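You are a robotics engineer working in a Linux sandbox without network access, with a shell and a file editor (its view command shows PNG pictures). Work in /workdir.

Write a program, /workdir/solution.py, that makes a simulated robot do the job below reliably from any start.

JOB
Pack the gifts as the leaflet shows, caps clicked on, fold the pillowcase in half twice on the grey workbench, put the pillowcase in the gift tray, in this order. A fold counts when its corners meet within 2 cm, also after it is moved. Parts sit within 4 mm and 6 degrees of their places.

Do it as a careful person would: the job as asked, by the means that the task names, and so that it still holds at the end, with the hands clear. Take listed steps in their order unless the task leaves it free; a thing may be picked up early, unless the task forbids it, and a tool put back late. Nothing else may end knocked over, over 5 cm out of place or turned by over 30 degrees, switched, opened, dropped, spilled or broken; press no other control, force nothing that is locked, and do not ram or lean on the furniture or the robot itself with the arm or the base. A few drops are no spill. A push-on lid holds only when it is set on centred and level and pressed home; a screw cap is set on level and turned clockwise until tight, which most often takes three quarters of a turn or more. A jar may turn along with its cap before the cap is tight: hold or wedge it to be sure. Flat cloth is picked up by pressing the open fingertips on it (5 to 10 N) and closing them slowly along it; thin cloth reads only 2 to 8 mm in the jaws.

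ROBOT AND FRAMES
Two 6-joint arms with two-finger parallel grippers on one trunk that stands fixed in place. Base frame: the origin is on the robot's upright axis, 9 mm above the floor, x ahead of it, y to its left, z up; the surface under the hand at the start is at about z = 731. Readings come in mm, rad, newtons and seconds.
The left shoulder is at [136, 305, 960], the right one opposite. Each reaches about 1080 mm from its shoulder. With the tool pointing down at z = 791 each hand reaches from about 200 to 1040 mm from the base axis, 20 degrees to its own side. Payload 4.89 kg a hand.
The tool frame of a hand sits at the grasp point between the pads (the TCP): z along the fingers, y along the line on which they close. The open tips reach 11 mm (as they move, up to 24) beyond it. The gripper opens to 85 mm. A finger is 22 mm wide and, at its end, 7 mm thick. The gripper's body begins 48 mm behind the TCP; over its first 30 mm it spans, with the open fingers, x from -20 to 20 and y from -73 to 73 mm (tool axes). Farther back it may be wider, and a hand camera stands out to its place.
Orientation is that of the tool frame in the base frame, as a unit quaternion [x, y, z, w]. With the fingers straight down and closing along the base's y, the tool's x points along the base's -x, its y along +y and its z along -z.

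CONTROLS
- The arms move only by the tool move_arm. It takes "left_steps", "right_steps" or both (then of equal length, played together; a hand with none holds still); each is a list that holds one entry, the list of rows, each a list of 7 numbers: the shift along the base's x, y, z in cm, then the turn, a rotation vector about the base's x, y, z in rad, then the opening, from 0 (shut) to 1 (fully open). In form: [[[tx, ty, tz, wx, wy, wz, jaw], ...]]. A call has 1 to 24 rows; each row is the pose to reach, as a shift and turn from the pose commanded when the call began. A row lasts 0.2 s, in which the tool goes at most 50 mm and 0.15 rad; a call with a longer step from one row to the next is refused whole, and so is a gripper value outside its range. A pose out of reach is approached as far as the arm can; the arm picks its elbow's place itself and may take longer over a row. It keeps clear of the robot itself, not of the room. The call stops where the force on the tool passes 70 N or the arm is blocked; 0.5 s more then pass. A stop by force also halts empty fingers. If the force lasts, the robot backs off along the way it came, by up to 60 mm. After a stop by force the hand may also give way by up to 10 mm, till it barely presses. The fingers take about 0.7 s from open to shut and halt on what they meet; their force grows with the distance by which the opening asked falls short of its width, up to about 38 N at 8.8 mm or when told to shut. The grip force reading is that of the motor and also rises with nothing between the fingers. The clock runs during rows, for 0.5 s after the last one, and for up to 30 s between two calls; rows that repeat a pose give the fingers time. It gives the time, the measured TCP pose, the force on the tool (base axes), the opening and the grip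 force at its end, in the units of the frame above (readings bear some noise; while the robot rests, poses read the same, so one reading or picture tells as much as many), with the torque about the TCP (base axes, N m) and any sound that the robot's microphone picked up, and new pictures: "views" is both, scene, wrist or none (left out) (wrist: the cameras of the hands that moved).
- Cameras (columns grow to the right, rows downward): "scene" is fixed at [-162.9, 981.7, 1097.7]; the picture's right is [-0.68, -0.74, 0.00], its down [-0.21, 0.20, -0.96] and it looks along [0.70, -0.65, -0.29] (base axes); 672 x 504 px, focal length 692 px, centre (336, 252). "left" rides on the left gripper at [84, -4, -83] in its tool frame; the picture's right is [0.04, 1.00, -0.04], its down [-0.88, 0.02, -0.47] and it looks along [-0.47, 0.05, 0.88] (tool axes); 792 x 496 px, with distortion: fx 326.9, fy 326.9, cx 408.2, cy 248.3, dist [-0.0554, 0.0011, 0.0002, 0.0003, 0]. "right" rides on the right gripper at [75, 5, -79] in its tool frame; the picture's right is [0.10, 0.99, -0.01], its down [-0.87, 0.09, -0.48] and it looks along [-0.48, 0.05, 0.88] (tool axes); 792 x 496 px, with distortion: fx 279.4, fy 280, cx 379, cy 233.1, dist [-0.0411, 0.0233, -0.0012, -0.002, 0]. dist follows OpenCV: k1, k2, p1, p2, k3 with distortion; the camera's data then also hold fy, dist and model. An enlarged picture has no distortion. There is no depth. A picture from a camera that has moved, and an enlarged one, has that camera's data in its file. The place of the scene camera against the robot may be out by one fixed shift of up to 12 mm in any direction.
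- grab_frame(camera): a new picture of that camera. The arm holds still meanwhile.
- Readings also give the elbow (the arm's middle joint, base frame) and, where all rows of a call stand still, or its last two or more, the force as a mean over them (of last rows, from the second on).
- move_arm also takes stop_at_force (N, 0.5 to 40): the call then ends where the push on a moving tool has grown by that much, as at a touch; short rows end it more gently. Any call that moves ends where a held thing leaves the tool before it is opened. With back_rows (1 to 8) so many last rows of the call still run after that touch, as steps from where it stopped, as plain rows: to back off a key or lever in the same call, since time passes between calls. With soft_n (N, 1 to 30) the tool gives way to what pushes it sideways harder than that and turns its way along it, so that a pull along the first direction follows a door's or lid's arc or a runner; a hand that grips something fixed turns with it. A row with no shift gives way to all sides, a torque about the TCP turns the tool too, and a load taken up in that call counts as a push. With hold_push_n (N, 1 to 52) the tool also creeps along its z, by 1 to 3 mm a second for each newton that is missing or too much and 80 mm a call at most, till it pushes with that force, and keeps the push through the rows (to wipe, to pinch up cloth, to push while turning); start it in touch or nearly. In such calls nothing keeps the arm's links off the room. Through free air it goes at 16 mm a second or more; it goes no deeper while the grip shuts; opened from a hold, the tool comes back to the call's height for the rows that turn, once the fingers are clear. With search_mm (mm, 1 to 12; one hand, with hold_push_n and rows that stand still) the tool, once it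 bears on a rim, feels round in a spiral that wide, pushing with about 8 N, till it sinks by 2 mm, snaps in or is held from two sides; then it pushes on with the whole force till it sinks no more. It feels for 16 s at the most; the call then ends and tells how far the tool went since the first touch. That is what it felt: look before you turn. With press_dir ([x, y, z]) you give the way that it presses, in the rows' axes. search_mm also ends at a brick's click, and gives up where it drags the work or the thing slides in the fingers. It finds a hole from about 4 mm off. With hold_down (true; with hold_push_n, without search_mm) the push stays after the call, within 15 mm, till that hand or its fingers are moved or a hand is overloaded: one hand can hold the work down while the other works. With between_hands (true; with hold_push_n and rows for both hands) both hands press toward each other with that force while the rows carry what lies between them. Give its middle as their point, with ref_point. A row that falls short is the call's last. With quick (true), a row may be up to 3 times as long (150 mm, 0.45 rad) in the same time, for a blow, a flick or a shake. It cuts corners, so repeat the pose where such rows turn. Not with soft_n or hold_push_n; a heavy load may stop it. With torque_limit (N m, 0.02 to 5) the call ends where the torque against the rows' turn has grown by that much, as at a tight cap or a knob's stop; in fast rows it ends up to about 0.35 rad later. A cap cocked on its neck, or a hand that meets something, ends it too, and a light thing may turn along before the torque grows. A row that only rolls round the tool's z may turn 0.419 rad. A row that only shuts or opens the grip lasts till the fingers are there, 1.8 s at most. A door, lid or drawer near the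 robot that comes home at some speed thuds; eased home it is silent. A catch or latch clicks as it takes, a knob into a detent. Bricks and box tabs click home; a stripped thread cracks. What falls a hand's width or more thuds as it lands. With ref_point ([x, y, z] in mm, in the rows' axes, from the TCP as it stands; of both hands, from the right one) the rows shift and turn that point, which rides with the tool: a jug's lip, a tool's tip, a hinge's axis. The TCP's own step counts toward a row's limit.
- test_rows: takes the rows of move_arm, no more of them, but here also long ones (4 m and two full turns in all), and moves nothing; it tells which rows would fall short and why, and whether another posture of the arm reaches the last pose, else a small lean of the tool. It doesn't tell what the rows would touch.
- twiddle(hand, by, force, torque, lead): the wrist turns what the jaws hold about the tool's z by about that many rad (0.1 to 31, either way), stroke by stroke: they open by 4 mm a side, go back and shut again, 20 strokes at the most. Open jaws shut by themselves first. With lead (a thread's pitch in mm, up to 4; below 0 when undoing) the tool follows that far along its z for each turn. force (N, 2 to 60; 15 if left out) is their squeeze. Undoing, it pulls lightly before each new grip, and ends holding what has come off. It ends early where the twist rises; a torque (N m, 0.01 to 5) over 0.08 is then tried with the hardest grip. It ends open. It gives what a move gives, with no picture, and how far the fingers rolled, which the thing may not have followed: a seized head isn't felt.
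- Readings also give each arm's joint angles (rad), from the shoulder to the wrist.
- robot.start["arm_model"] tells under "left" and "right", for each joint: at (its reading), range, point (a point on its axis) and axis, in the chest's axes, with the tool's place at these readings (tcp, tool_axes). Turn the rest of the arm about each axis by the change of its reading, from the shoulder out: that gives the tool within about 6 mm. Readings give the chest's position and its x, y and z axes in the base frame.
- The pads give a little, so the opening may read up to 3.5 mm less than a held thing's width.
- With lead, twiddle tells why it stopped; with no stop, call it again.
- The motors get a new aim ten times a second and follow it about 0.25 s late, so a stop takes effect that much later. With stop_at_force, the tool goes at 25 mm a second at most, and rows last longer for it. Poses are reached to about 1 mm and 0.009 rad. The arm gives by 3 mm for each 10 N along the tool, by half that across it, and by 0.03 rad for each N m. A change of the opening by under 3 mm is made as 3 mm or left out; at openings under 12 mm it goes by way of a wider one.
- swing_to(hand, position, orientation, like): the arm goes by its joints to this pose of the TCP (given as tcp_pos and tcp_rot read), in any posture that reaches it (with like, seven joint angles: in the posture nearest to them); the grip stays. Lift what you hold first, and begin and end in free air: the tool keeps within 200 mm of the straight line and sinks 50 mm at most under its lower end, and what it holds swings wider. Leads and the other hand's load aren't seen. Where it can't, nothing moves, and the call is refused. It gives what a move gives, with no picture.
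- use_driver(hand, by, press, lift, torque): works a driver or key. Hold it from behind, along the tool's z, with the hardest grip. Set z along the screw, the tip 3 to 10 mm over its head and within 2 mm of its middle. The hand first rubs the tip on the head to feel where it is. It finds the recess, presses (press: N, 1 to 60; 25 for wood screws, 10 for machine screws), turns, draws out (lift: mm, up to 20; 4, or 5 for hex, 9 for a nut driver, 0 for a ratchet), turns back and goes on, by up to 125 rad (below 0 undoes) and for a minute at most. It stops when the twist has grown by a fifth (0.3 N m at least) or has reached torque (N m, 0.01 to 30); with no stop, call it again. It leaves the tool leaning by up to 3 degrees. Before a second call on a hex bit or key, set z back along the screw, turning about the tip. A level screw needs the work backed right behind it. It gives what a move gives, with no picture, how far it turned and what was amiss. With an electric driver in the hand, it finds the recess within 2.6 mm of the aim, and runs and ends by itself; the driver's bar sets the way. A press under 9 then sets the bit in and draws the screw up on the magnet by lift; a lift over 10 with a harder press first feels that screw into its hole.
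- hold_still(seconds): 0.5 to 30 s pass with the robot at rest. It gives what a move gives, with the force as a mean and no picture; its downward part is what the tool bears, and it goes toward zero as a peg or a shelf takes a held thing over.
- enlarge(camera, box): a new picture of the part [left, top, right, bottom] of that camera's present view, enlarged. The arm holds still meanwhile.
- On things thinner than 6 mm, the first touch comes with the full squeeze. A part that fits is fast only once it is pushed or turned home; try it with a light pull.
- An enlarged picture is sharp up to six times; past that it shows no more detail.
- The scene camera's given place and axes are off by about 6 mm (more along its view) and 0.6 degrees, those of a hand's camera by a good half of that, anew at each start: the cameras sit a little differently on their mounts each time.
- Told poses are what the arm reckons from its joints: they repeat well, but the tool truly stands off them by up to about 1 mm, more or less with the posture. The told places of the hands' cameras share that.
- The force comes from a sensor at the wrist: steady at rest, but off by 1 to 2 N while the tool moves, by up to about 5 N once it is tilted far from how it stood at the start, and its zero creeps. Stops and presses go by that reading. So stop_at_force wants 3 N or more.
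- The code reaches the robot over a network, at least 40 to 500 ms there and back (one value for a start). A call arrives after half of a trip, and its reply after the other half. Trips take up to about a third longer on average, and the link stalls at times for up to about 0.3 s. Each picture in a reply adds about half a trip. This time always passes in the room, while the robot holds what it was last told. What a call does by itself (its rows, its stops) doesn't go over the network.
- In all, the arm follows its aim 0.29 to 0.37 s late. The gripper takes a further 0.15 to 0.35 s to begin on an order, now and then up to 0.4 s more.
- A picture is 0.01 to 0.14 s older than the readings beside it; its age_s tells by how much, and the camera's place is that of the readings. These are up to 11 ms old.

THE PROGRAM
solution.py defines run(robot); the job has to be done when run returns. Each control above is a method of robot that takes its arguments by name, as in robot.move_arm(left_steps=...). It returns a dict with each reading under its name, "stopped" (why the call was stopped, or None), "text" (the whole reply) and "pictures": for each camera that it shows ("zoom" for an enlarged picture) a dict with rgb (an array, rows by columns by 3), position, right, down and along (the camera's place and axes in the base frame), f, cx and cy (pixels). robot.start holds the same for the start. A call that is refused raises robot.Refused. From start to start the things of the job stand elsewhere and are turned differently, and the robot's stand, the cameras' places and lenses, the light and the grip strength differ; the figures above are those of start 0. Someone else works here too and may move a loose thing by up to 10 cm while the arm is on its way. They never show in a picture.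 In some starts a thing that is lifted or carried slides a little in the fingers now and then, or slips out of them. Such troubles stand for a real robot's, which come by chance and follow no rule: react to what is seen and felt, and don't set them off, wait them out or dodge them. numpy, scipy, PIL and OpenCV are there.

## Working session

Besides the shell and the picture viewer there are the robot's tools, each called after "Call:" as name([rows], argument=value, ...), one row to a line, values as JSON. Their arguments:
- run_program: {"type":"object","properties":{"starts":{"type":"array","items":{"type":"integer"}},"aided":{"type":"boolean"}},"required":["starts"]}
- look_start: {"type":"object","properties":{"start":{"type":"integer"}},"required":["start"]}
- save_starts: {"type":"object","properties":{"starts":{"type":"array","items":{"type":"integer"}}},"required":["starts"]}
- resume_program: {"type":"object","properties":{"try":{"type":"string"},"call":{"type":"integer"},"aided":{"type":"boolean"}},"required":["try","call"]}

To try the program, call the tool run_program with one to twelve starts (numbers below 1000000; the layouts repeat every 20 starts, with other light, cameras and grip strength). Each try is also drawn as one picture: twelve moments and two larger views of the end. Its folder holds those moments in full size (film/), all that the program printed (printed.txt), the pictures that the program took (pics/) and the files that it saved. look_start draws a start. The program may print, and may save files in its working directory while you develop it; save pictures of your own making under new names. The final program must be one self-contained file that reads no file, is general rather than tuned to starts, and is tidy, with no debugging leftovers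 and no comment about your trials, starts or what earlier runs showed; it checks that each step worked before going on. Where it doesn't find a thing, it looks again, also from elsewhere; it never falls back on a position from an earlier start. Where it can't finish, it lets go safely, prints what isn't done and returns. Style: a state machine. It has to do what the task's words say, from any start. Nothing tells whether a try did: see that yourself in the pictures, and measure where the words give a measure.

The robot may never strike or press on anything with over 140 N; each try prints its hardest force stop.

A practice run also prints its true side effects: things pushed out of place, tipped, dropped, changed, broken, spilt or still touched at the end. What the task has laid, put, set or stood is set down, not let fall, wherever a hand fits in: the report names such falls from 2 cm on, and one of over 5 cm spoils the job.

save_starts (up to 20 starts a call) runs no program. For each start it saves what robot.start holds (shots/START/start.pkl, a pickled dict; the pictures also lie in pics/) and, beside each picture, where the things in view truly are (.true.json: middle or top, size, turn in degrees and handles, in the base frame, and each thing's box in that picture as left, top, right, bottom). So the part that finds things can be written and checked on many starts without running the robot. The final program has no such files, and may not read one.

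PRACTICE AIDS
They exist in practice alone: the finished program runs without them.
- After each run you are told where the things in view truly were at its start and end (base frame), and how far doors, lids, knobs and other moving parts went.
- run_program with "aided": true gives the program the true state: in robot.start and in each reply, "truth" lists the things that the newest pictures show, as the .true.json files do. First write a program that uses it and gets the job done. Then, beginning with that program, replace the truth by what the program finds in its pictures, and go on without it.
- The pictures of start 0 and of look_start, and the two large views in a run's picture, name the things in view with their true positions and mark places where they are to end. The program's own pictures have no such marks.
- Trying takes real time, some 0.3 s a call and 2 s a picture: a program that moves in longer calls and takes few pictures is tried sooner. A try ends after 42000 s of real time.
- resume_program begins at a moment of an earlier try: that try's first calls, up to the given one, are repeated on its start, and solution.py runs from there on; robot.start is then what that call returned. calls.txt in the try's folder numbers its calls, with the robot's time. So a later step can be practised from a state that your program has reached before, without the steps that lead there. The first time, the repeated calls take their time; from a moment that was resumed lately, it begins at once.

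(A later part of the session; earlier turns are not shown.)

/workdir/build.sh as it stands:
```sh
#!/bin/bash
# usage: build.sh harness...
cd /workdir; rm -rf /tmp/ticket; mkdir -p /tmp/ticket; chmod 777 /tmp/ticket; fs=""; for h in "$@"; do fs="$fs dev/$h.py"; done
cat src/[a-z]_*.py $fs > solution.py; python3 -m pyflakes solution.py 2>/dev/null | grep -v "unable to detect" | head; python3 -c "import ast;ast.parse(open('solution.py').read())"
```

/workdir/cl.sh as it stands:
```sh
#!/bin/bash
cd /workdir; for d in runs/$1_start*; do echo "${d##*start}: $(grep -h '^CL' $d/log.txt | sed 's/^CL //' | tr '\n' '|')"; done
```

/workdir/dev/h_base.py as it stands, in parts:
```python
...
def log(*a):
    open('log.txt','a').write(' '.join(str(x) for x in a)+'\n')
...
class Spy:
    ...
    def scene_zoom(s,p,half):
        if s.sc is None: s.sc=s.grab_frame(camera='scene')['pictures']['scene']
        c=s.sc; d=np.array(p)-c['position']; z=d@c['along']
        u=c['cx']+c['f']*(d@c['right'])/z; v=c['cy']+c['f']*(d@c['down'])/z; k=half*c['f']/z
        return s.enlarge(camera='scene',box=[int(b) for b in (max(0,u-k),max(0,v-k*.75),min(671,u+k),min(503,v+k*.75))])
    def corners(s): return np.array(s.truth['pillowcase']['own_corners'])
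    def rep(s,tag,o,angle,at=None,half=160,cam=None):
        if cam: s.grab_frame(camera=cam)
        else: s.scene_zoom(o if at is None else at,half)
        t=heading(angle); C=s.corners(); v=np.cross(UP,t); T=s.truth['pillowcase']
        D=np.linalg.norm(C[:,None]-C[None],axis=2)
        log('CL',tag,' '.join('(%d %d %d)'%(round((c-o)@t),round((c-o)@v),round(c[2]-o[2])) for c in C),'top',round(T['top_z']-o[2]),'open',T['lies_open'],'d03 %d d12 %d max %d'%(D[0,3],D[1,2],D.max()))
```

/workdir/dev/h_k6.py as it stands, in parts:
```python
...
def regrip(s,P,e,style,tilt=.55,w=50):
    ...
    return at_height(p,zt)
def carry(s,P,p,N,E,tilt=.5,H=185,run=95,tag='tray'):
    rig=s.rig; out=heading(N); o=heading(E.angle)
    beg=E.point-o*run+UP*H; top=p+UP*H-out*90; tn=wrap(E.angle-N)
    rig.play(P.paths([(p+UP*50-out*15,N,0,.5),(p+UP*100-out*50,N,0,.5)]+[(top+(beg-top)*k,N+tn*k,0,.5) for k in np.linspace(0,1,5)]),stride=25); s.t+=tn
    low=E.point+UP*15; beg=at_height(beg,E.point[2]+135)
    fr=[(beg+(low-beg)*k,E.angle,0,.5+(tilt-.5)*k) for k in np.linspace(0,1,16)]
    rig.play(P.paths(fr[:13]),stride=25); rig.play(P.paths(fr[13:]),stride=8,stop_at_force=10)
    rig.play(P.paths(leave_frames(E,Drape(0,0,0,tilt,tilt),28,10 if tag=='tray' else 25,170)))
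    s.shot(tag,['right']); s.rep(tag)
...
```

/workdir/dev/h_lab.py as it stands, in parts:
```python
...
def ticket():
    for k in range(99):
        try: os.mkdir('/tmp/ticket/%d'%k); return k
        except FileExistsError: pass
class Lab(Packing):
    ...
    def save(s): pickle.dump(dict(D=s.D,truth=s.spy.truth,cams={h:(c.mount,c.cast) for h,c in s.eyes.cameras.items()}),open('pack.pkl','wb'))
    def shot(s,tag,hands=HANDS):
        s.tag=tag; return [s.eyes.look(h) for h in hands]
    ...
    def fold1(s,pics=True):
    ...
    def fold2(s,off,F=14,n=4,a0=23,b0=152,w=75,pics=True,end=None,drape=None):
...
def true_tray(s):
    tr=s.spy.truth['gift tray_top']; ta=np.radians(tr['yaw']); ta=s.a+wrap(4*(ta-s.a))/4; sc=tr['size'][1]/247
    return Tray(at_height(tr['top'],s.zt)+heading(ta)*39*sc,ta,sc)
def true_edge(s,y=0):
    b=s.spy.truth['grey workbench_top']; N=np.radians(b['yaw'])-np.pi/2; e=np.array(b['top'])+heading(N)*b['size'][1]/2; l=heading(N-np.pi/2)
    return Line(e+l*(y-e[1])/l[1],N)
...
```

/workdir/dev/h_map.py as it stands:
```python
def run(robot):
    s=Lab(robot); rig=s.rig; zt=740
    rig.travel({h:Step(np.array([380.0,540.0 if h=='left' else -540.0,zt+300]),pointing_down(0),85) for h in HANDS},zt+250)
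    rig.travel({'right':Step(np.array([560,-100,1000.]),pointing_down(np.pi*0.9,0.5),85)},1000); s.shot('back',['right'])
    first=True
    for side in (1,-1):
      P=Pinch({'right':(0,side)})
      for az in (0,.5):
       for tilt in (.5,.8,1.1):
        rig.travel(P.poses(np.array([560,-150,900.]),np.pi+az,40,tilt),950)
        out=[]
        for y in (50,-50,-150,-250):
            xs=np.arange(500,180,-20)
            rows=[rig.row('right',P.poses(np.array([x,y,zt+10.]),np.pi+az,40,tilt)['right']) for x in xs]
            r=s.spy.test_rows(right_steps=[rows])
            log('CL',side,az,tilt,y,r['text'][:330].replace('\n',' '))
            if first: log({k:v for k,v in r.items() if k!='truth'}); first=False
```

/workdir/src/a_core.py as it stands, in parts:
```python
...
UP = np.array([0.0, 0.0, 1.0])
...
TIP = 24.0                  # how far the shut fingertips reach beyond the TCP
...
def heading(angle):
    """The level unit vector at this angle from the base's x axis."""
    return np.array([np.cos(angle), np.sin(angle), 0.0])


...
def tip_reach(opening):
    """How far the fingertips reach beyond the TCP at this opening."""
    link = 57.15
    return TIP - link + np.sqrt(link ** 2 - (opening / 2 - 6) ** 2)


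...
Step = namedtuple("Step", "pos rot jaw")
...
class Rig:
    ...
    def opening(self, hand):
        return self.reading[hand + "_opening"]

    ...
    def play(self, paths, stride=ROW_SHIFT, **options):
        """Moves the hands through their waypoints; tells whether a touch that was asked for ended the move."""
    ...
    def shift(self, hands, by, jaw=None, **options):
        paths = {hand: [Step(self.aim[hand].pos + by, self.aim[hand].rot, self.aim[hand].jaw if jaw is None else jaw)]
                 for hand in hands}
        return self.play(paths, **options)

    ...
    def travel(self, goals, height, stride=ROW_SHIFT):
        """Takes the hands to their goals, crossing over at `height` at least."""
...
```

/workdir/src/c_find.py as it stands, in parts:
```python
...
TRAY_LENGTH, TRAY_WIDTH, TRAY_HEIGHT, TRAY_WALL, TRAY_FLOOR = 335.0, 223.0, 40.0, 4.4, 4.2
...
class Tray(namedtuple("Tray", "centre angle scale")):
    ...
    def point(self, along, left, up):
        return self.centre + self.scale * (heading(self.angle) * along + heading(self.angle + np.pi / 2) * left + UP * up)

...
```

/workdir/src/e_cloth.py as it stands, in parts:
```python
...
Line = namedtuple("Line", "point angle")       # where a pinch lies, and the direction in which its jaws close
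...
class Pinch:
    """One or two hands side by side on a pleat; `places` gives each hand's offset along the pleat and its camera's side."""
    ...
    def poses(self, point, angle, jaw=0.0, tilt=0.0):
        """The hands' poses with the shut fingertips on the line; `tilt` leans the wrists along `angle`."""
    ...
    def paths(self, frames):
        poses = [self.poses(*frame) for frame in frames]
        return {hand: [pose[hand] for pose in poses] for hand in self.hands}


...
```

View /workdir/v/a.jpg

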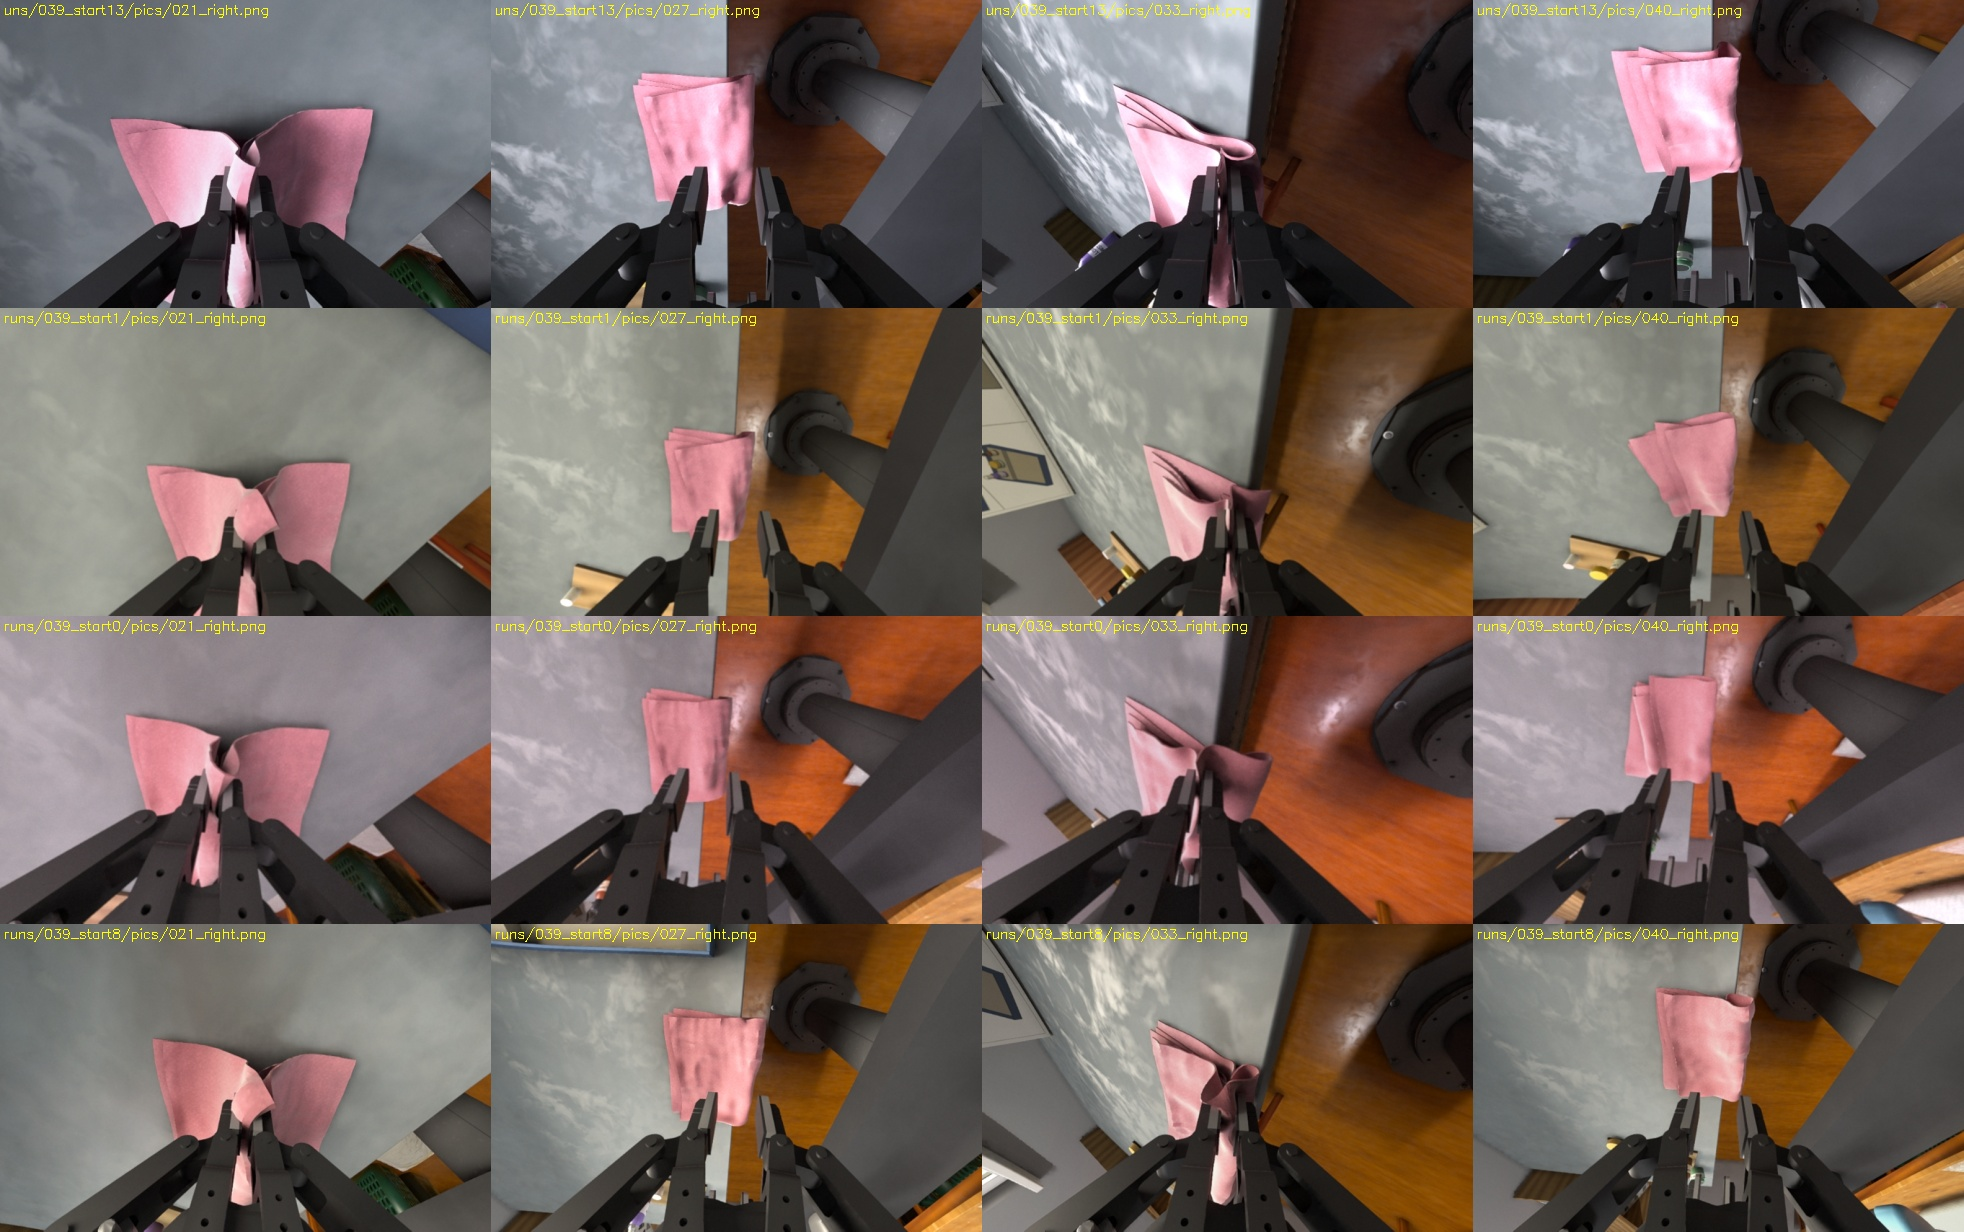

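```bash
cd /workdir && ls -t dev/h_*.py | head -12 && for r in 035 036 037; do echo == $r; ./cl.sh $r | sed 's/|pleat[^|]*//' | cut -c1-330 | head -12; done; cat dev/h_k3.py | head -30
```

```text
dev/h_base.py
dev/h_lab.py
dev/h_k6.py
dev/h_k5.py
dev/h_k4.py
dev/h_k3.py
dev/h_map.py
dev/h_k2.py
dev/h_k1.py
dev/h_pack.py
dev/h_p1.py
dev/h_p2.py
== 035
1: 0 65 -6|f2[37,4,4 22,-180,28 -120,-2,3] 15,-4 9,2 2,8 z5 h37 a27 G18|grip41.5/0 15,-4 9,2 2,8 z5 h37 a27 G18|hang -5,-3 -16,-20 -38,-22 z18 h203 a11 G45|EXC Trouble('the arm does not get any farther') 1732|
10: 0 65 0|f2[36,6,9 19,-187,20 -114,7,1] 12,-3 7,4 -1,9 z7 h31 a27 G17|grip10.8/32 13,-3 8,4 0,9 z7 h31 a27 G17|hang -11,2 -38,14 -49,11 z7 h206 a10 G50|EXC Trouble('the arm does not get any farther') 1732|
12: 10 85 -6|f2[40,6,-13 38,-172,20 -97,-186,2] 16,-2 5,-2 -4,8 z5 h30 a26 G23|grip6.0/14 16,-2 5,-2 -4,8 z5 h30 a24 G23|hang 0,-7 -5,-9 -12,-16 z18 h207 a10 G25|EXC Trouble('the arm does not get any farther') 1732|
16: 10 85 -12|f2[45,6,4 35,-188,23 -109,-194,1] 13,-4 9,-3 4,3 z6 h30 a27 G14|grip13.5/24 14,-3 9,-2 4,4 z6 h33 a25 G14|hang 2,-4 -3,2 -13,-5 z18 h224 a12 G23|EXC Trouble('the arm does not get any farther') 1732|
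18: 0 65 -12|f2[35,4,10 20,-177,24 -102,-195,18] 13,1 8,-5 -1,1 z6 h36 a26 G14|grip12.5/21 13,2 8,-4 -1,2 z6 h36 a25 G14|hang -6,5 -6,-4 -14,-1 z12 h222 a10 G15|EXC Trouble('the arm does not get any farther') 1732|
2: 0 85 0|f2[35,6,7 15,-190,8 -116,-189,1] 16,2 8,1 1,11 z5 h29 a27 G18|grip40.9/0 16,2 8,1 1,11 z5 h29 a27 G18|hang -2,16 -1,8 -11,1 z5 h29 a27 G18|EXC Trouble('the arm does not get any farther') 1732|
3: 0 85 -12|f2[35,4,6 21,-177,23 -109,-196,1] 15,-1 10,-3 2,0 z5 h31 a26 G15|grip10.5/20 15,-1 10,-3 3,0 z5 h31 a25 G15|hang -2,1 -5,-2 -8,-1 z15 h218 a10 G15|EXC Trouble('the arm does not get any farther') 1732|
4: 0 85 -6|miss|f2[39,7,3 19,-178,24 -120,2,3] 14,-6 10,-4 0,6 z5 h33 a27 G19|grip3.5/17 15,-6 11,-4 1,7 z5 h38 a26 G19|hang 1,-8 -16,-25 -27,-26 z17 h208 a11 G41|EXC Trouble('the arm does not get any farther') 1732|
5: 10 85 0|f2[39,0,-20 30,-186,-16 -109,0,3] 15,0 10,2 1,12 z5 h16 a26 G19|grip6.1/26 16,1 11,2 3,13 z5 h25 a25 G18|hang -11,7 -17,10 17,-46 z42 h201 a11 G72|EXC Trouble('the arm does not get any farther') 1732|
6: 10 65 -6|f2[37,-184,-12 31,7,-27 -103,-191,0] 15,1 8,-1 3,4 z6 h16 a25 G15|grip8.0/38 14,0 9,-1 4,3 z6 h27 a23 G15|hang -5,3 -10,-13 -11,-5 z23 h200 a9 G28|EXC Trouble('the arm does not get any farther') 1732|
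7: 10 65 -12|f2[39,5,-23 37,-181,22 -102,3,2] 15,-4 8,2 3,7 z6 h33 a26 G16|grip12.9/26 15,-5 11,1 10,6 z6 h28 a23 G17|hang 2,-2 -7,-4 -20,-21 z38 h206 a12 G48|EXC Trouble('the arm does not get any farther') 1732|
9: 10 65 0|f2[41,7,-11 30,-178,21 -110,3,3] 14,-3 7,-4 2,4 z7 h34 a27 G15|grip3.0/25 16,-6 10,-5 5,2 z6 h37 a26 G18|hang -8,-5 -7,-12 -27,-24 z21 h209 a13 G42|EXC Trouble('the arm does not get any farther') 1732|
== 036
1: 0.75 70 -6|f2[30,6,12 20,-184,23 -121,-191,1] 15,-2 7,3 0,8 z5 h33 a27 G18|grip5.9/24 17,-2 9,3 2,9 z5 h41 a25 G19|down 9,3 8,-3 -9,-50 z10 h49 a16 G57|tray 10,2 8,-3 -8,-53 z5 h56 a17 G58|
10: 0.55 90 -18|f2[36,7,1 20,-183,25 -118,1,3] 13,-4 8,-2 2,2 z7 h35 a27 G14|EXC Slipped('what was held slipped out of the fingers') 1721|
12: 0.75 70 -12|f2[34,4,8 26,-180,17 -116,2,0] 11,3 4,5 -4,11 z6 h28 a27 G17|EXC Slipped('what was held slipped out of the fingers') 1721|
16: 0.75 90 -18|f2[37,4,13 17,-183,24 -119,1,2] 14,-3 7,2 2,7 z7 h33 a26 G15|EXC Slipped('what was held slipped out of the fingers') 1721|
18: 0.55 90 -12|f2[35,6,6 23,-179,14 -114,-189,0] 29,-12 -2,6 -4,11 z4 h37 a28 G41|grip13.3/24 27,-13 -1,6 -4,11 z5 h39 a25 G39|down 14,-34 -9,-11 -30,-7 z9 h67 a18 G52|tray 13,-44 -10,-15 -31,-10 z0 h57 a20 G55|
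2: 0.75 90 -6|f2[34,6,7 25,-180,28 -119,-189,1] 14,-3 6,-2 1,4 z5 h34 a27 G15|grip3.9/23 14,-4 6,-3 1,4 z5 h35 a26 G15|down 8,-7 6,-15 2,-58 z2 h50 a16 G58|tray 8,-7 6,-14 -1,-59 z1 h49 a17 G59|
3: 0.55 70 -18|f2[36,3,8 23,-184,19 -120,2,3] 14,1 6,2 -3,10 z5 h29 a27 G19|EXC Slipped('what was held slipped out of the fingers') 1721|
4: 0.55 70 -6|miss|f2[33,7,7 11,-189,26 -119,1,3] 14,-1 5,4 0,11 z6 h32 a27 G19|grip3.2/39 15,-1 7,5 2,12 z6 h34 a25 G19|down 12,-4 9,7 -15,6 z6 h47 a17 G29|tray 10,-4 7,7 -20,7 z4 h51 a18 G32|
5: 0.55 90 -6|f2[38,4,-1 24,-185,20 -113,-192,1] 11,-2 7,1 -4,8 z5 h28 a26 G17|grip3.6/28 12,-1 8,2 -3,8 z5 h35 a25 G18|down 26,-21 13,-33 14,-41 z2 h57 a16 G44|tray 27,-24 12,-36 14,-44 z1 h49 a17 G47|
6: 0.75 90 -12|f2[30,4,10 22,-169,27 -118,-190,0] 16,4 5,2 0,9 z5 h34 a26 G17|EXC Slipped('what was held slipped out of the fingers') 1721|
7: 0.55 70 -12|f2[38,6,2 21,-177,22 -116,2,3] 11,1 7,2 1,8 z6 h34 a27 G12|grip13.3/29 11,-1 6,1 0,8 z6 h37 a24 G14|down 7,1 0,6 -3,13 z7 h48 a23 G16|tray 8,1 1,6 -2,11 z7 h33 a25 G15|
9: 0.75 70 -18|f2[36,5,-1 20,-184,24 -108,10,1] 9,-3 6,2 1,7 z7 h36 a27 G14|grip7.2/12 12,-4 8,-2 5,5 z7 h41 a24 G14|down 10,0 15,-10 13,-4 z7 h49 a23 G19|tray 11,0 16,-11 14,-6 z8 h41 a26 G20|
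== 037
0: 12 scoop 0.5 0.5|f2 15,0 6,7 -1,14 z5 h16 a26 G22|j13/34|> 15,-2 13,1 8,17 z10 h55 a20 G23|[9,-107,2 0,81,7 -101,|sl|EXC Slipped('what was held slipped out of the fingers') 1727|
1: 0 drag 0 0.2|f2 15,-2 6,1 -1,5 z5 h32 a27 G18|j4/25|> -14,1 -19,-7 -37,-6 z0 h40 a19 G37|[12,63,-3 3,-75,23 -10|j4/41|> -7,32 -22,29 -35,35 z6 h54 a18 G50|
11: 12 scoop -0.4 0.2|f2 14,-3 6,4 2,9 z6 h32 a27 G17|j9/4|> 17,-3 17,-6 -3,-8 z7 h30 a23 G22|[26,76,-4 26,-111,4 -9|j5/26|> 8,-17 5,-13 7,-27 z11 h51 a18 G28|
13: 0 drag 0.5 0.5|f2 12,-2 7,3 0,9 z6 h32 a27 G17|j11/19|> 12,-11 -10,-11 -26,2 z9 h39 a21 G40|[29,-70,-15 21,75,3 -7|j3/4|> 35,-21 7,-82 0,-77 z57 h76 a20 G99|
14: 0 drag -0.4 0.2|f2 15,0 6,5 -5,10 z6 h34 a26 G22|j4/20|> 13,-2 6,-4 -5,-5 z11 h72 a20 G18|[12,78,12 -8,-90,61 -1|j6/9|> 11,-41 13,-48 7,-62 z16 h53 a19 G63|
15: 12 pin 0 0.2|f2 13,-3 7,-15 1,-10 z6 h28 a26 G17|j10/38|> 13,-3 9,-16 5,-12 z7 h26 a25 G20|[52,-105,-3 23,83,-24 |j6/29|> 12,-1 9,-14 11,-21 z5 h49 a21 G24|
17: 0 pin 0 0.2|f2 11,-2 5,-5 0,-2 z6 h37 a27 G13|j9/25|> 12,1 4,-9 -68,0 z7 h40 a26 G80|[20,-100,17 17,84,14 -|j7/20|> -16,-38 -27,-28 -73,-32 z41 h71 a21 G90|
2: 12 pin -0.4 0.2|f2 16,-3 6,-1 -5,8 z5 h26 a26 G23|j13/23|> 17,-4 7,-16 -6,-12 z1 h40 a22 G24|[30,58,-12 4,-103,4 -1|j4/23|> 7,36 13,53 17,61 z18 h63 a17 G66|
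3: 0 pin 0.5 0.5|f2 15,0 12,-1 7,7 z5 h28 a27 G15|j4/24|> 14,2 10,-7 7,-6 z7 h45 a20 G15|[20,73,5 5,-61,16 -109|j0/19|> -2,14 7,10 6,7 z7 h44 a20 G15|
5: 0 pin -0.4 0.2|f2 14,1 5,-1 -2,10 z5 h33 a27 G19|j4/33|> -3,3 -21,-9 -33,-8 z2 h56 a17 G35|[16,-31,18 15,52,-2 -9|j0/26|> -3,-3 9,-21 8,-33 z2 h56 a17 G35|
7: 12 scoop 0 0.2|f2 14,-3 7,5 1,9 z6 h31 a27 G17|j6/26|> 13,-1 8,2 5,3 z6 h37 a22 G13|[35,67,-19 32,-102,4 -|j8/17|> 10,-10 11,-46 0,-51 z19 h53 a18 G54|
8: 12 pin 0.5 0.5|f2 16,1 10,-13 3,-4 z6 h37 a25 G16|j5/41|> 9,0 -7,0 -17,0 z13 h43 a20 G26|[37,-87,7 23,81,7 -86,|j5/41|> 1,-2 -23,-11 -29,5 z1 h61 a15 G31|
def regrip(s,e,along,pin,tilt=.8,w=45):
    rig,zt,N=s.rig,s.zt,e.angle; out=heading(N); P=Pinch({'right':(0,-1)})
    c=out*np.cos(tilt)-UP*np.sin(tilt); k=-out*np.sin(tilt)-UP*np.cos(tilt)
    p=e.point-heading(N+np.pi/2)*along+out*pin+UP*7
    def fr(q,j,tl=tilt): return (q+c*j/2+k*(TIP-tip_reach(j)),N,j,tl)
    rig.travel(P.poses(*fr(p+UP*120,w+20,.4)),zt+130)
    rig.play(P.paths([fr(p+UP*70,w+20,.5),fr(p+UP*28,w+20,.6)]),stride=20)
    rig.play(P.paths([fr(p,w)]),stride=5,stop_at_force=8)
    j0=max(9,(-pin+1)/np.cos(tilt)); lift=(j0+7)*np.sin(tilt)-6
    rig.play(P.paths([fr(p,j) for j in np.linspace(w,j0,9)[1:]]+[fr(p,j0)]+[fr(p+UP*lift*q,j0) for q in (.5,1)]+[(fr(p+UP*lift,j0)[0],N,0,tilt)]*3))
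    s.spy.scene_zoom(p,110); s.rep('grip%.1f/%d'%(rig.opening('right'),rig.reading['right_gripper_force']))
    return p
def to_tray(s,p,N,along,tilt0=.8,tilt=.5,H=175,run=110,dep=30):
    rig,zt=s.rig,s.zt; out=heading(N); P=Pinch({'right':(0,-1)})
    tr=true_tray(s); sc=tr.scale
    E=Line(tr.point(-39,0,TRAY_FLOOR)+heading(tr.angle)*(97-along)+heading(tr.angle+np.pi/2)*(107*sc-18-146+dep),tr.angle-np.pi/2); o=heading(E.angle)
    beg=E.point-o*run+UP*H; top=p+UP*H-out*90; tn=wrap(E.angle-N)
    rig.play(P.paths([(p+UP*50-out*12,N,0,tilt0),(p+UP*100-out*40,N,0,tilt0)]+[(top+(beg-top)*k,N+tn*k,0,tilt) for k in np.linspace(0,1,5)]),stride=25); s.t+=tn
    
    low=E.point+UP*14
    fr=[(beg-UP*45+(low-beg+UP*45)*k,E.angle,0,tilt) for k in np.linspace(0,1,16)]
    rig.play(P.paths(fr[:12])); rig.play(P.paths(fr[12:]),stride=6,stop_at_force=10); peek(s,'down')
    rig.play(P.paths(leave_frames(E,Drape(0,0,0,tilt,tilt),28,25,200)))
    peek(s,'tray'); s.spy.scene_zoom(E.point,160)
def run(robot):
    s=Lab(robot); rig=s.rig; i=ticket()
    e0=0; tilt=[.75,.55][i%2]; along=[70,90][i//2%2]; pin=[-6,-12,-18][i//4]
    log('CL',tilt,along,pin)
    try:
        s.fold1(False); e=true_edge(s,-80)
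```

```bash
cd /workdir && grep -n "drag" dev/h_k4.py dev/h_k1.py dev/h_map.py | cut -c1-220; python3 - <<'EOF'
t=open('/workdir/dev/h_k6.py').read()
a=t.index('def regrip'); b=t.index('def carry'); c=t.index('def run')
new='''def regrip(s,P,pin,F,w,tilt=.05,pics=False):
    rig,N=s.rig,pin.angle; out=heading(N)
    def fr(j,z): return (pin.point+out*j/2+UP*(z+tip_reach(w)-TIP),N,j,tilt)
    rig.travel(P.poses(*fr(w,100)),s.zt+100)
    a=fr(w,36); rig.play(P.paths([(a[0]-out*3,)+a[1:]]),stride=25); rig.play(P.paths([fr(w,12)]),stride=8)
    st=P.poses(*fr(w,12))
    def rows(j0,j1,n,wait): return {h:[rig.aim[h]]*wait+[Step(rig.aim[h].pos+out*(j-j0)/2,rig.aim[h].rot,j) for j in np.linspace(j0,j1,n+1)[1:]] for h in P.hands}
    try:
        if pics:
            rig.play(rows(w,30,10,5),hold_push_n=F); s.shot('mid',['right']); R=rows(30,10,6,1)
        else: R=rows(w,10,16,5)
        rig.play({h:r+[r[-1]._replace(jaw=0)] for h,r in R.items()},hold_push_n=F)
    except Slipped: log('CL sl'); rig.shift(P.hands,UP*0,0)
    rig.shift(P.hands,UP*(4+.4*F))
    s.shot('grip',['right']); s.rep('j%.0f/%.0f'%tuple(rig.opening(h) for h in P.hands))
    return pin.point+out*5
'''
run='''def run(robot):
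    s=Lab(robot); rig=s.rig; i=ticket()
    L,F=[(108,4),(98,4),(88,4),(108,9),(98,9),(88,9)][i%6]
    log('CL',L,F)
    try:
        c0=s.spy.corners().mean(0); s.fold1(False); e=true_edge(s,0); l=heading(e.angle-np.pi/2); out=heading(e.angle)
        P=Pinch({'right':(-22,1),'left':(-165,-1)}); d0=(c0-e.point)@l
        e=e._replace(point=e.point+l*(d0-97)-out*70)
        s.fold2(-2,pics=False,end=e); s.rep('f2')
        def pin():
            C=s.spy.corners(); return Line(e.point+out*(((C[2]+C[3])/2-e.point)@out+L),e.angle)
        for k in range(2):
            p=regrip(s,P,pin(),F,165-L,pics=k==0); carry(s,P,p,e.angle,Line(p,e.angle),.35,150,165,'re')
        p=regrip(s,P,pin(),F,165-L); tr=true_tray(s)
        carry(s,P,p,e.angle,Line(tr.point(-163,0,TRAY_FLOOR)+heading(tr.angle)*60-heading(tr.angle+np.pi/2)*min(97,107*tr.scale-10),tr.angle+np.pi),.35,175,247*tr.scale-85); log('CL s%.2f'%tr.scale)
        s.spy.scene_zoom(tr.point(-40,0,0),170)
    except Exception as e: log('CL EXC',repr(e)[:150],traceback.extract_tb(e.__traceback__)[1].lineno)
    finally: s.save()
'''
car=t[b:c].replace("(p+UP*50-out*15,N,0,.5),(p+UP*100-out*50,N,0,.5)","(p+UP*50-out*15,N,0,.2),(p+UP*100-out*50,N,0,.3)").replace("E.point[2]+135","E.point[2]+125")
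open('/workdir/dev/h_k7.py','w').write(new+car+run)
EOF
./build.sh h_base h_lab h_k7
```

```text
dev/h_k4.py:11:    p0=p-out*16 if style=='drag' else p
dev/h_k4.py:37:    e0,style=[(0,'pin'),(12,'pin'),(12,'scoop'),(0,'drag')][i%4]; ht,lt=[(.5,.5),(0,.2),(-.4,.2)][i//4]
dev/h_k4.py:43:            p=regrip(s,e,along,style); carry(s,p,e.angle,e._replace(point=e.point-heading(e.angle)*10) if k==0 else tray_line(s,along,30+e0+16*(style=='drag')),ht,lt)
dev/h_k1.py:3:    off,prim=[(-4,'fence'),(-3,'drag'),(-1,'fence'),(0,'drag'),(1,'fence'),(2,'drag'),(-5,'fence'),(-6,'drag'),(1,'drag'),(-3,'fence')][i]
```

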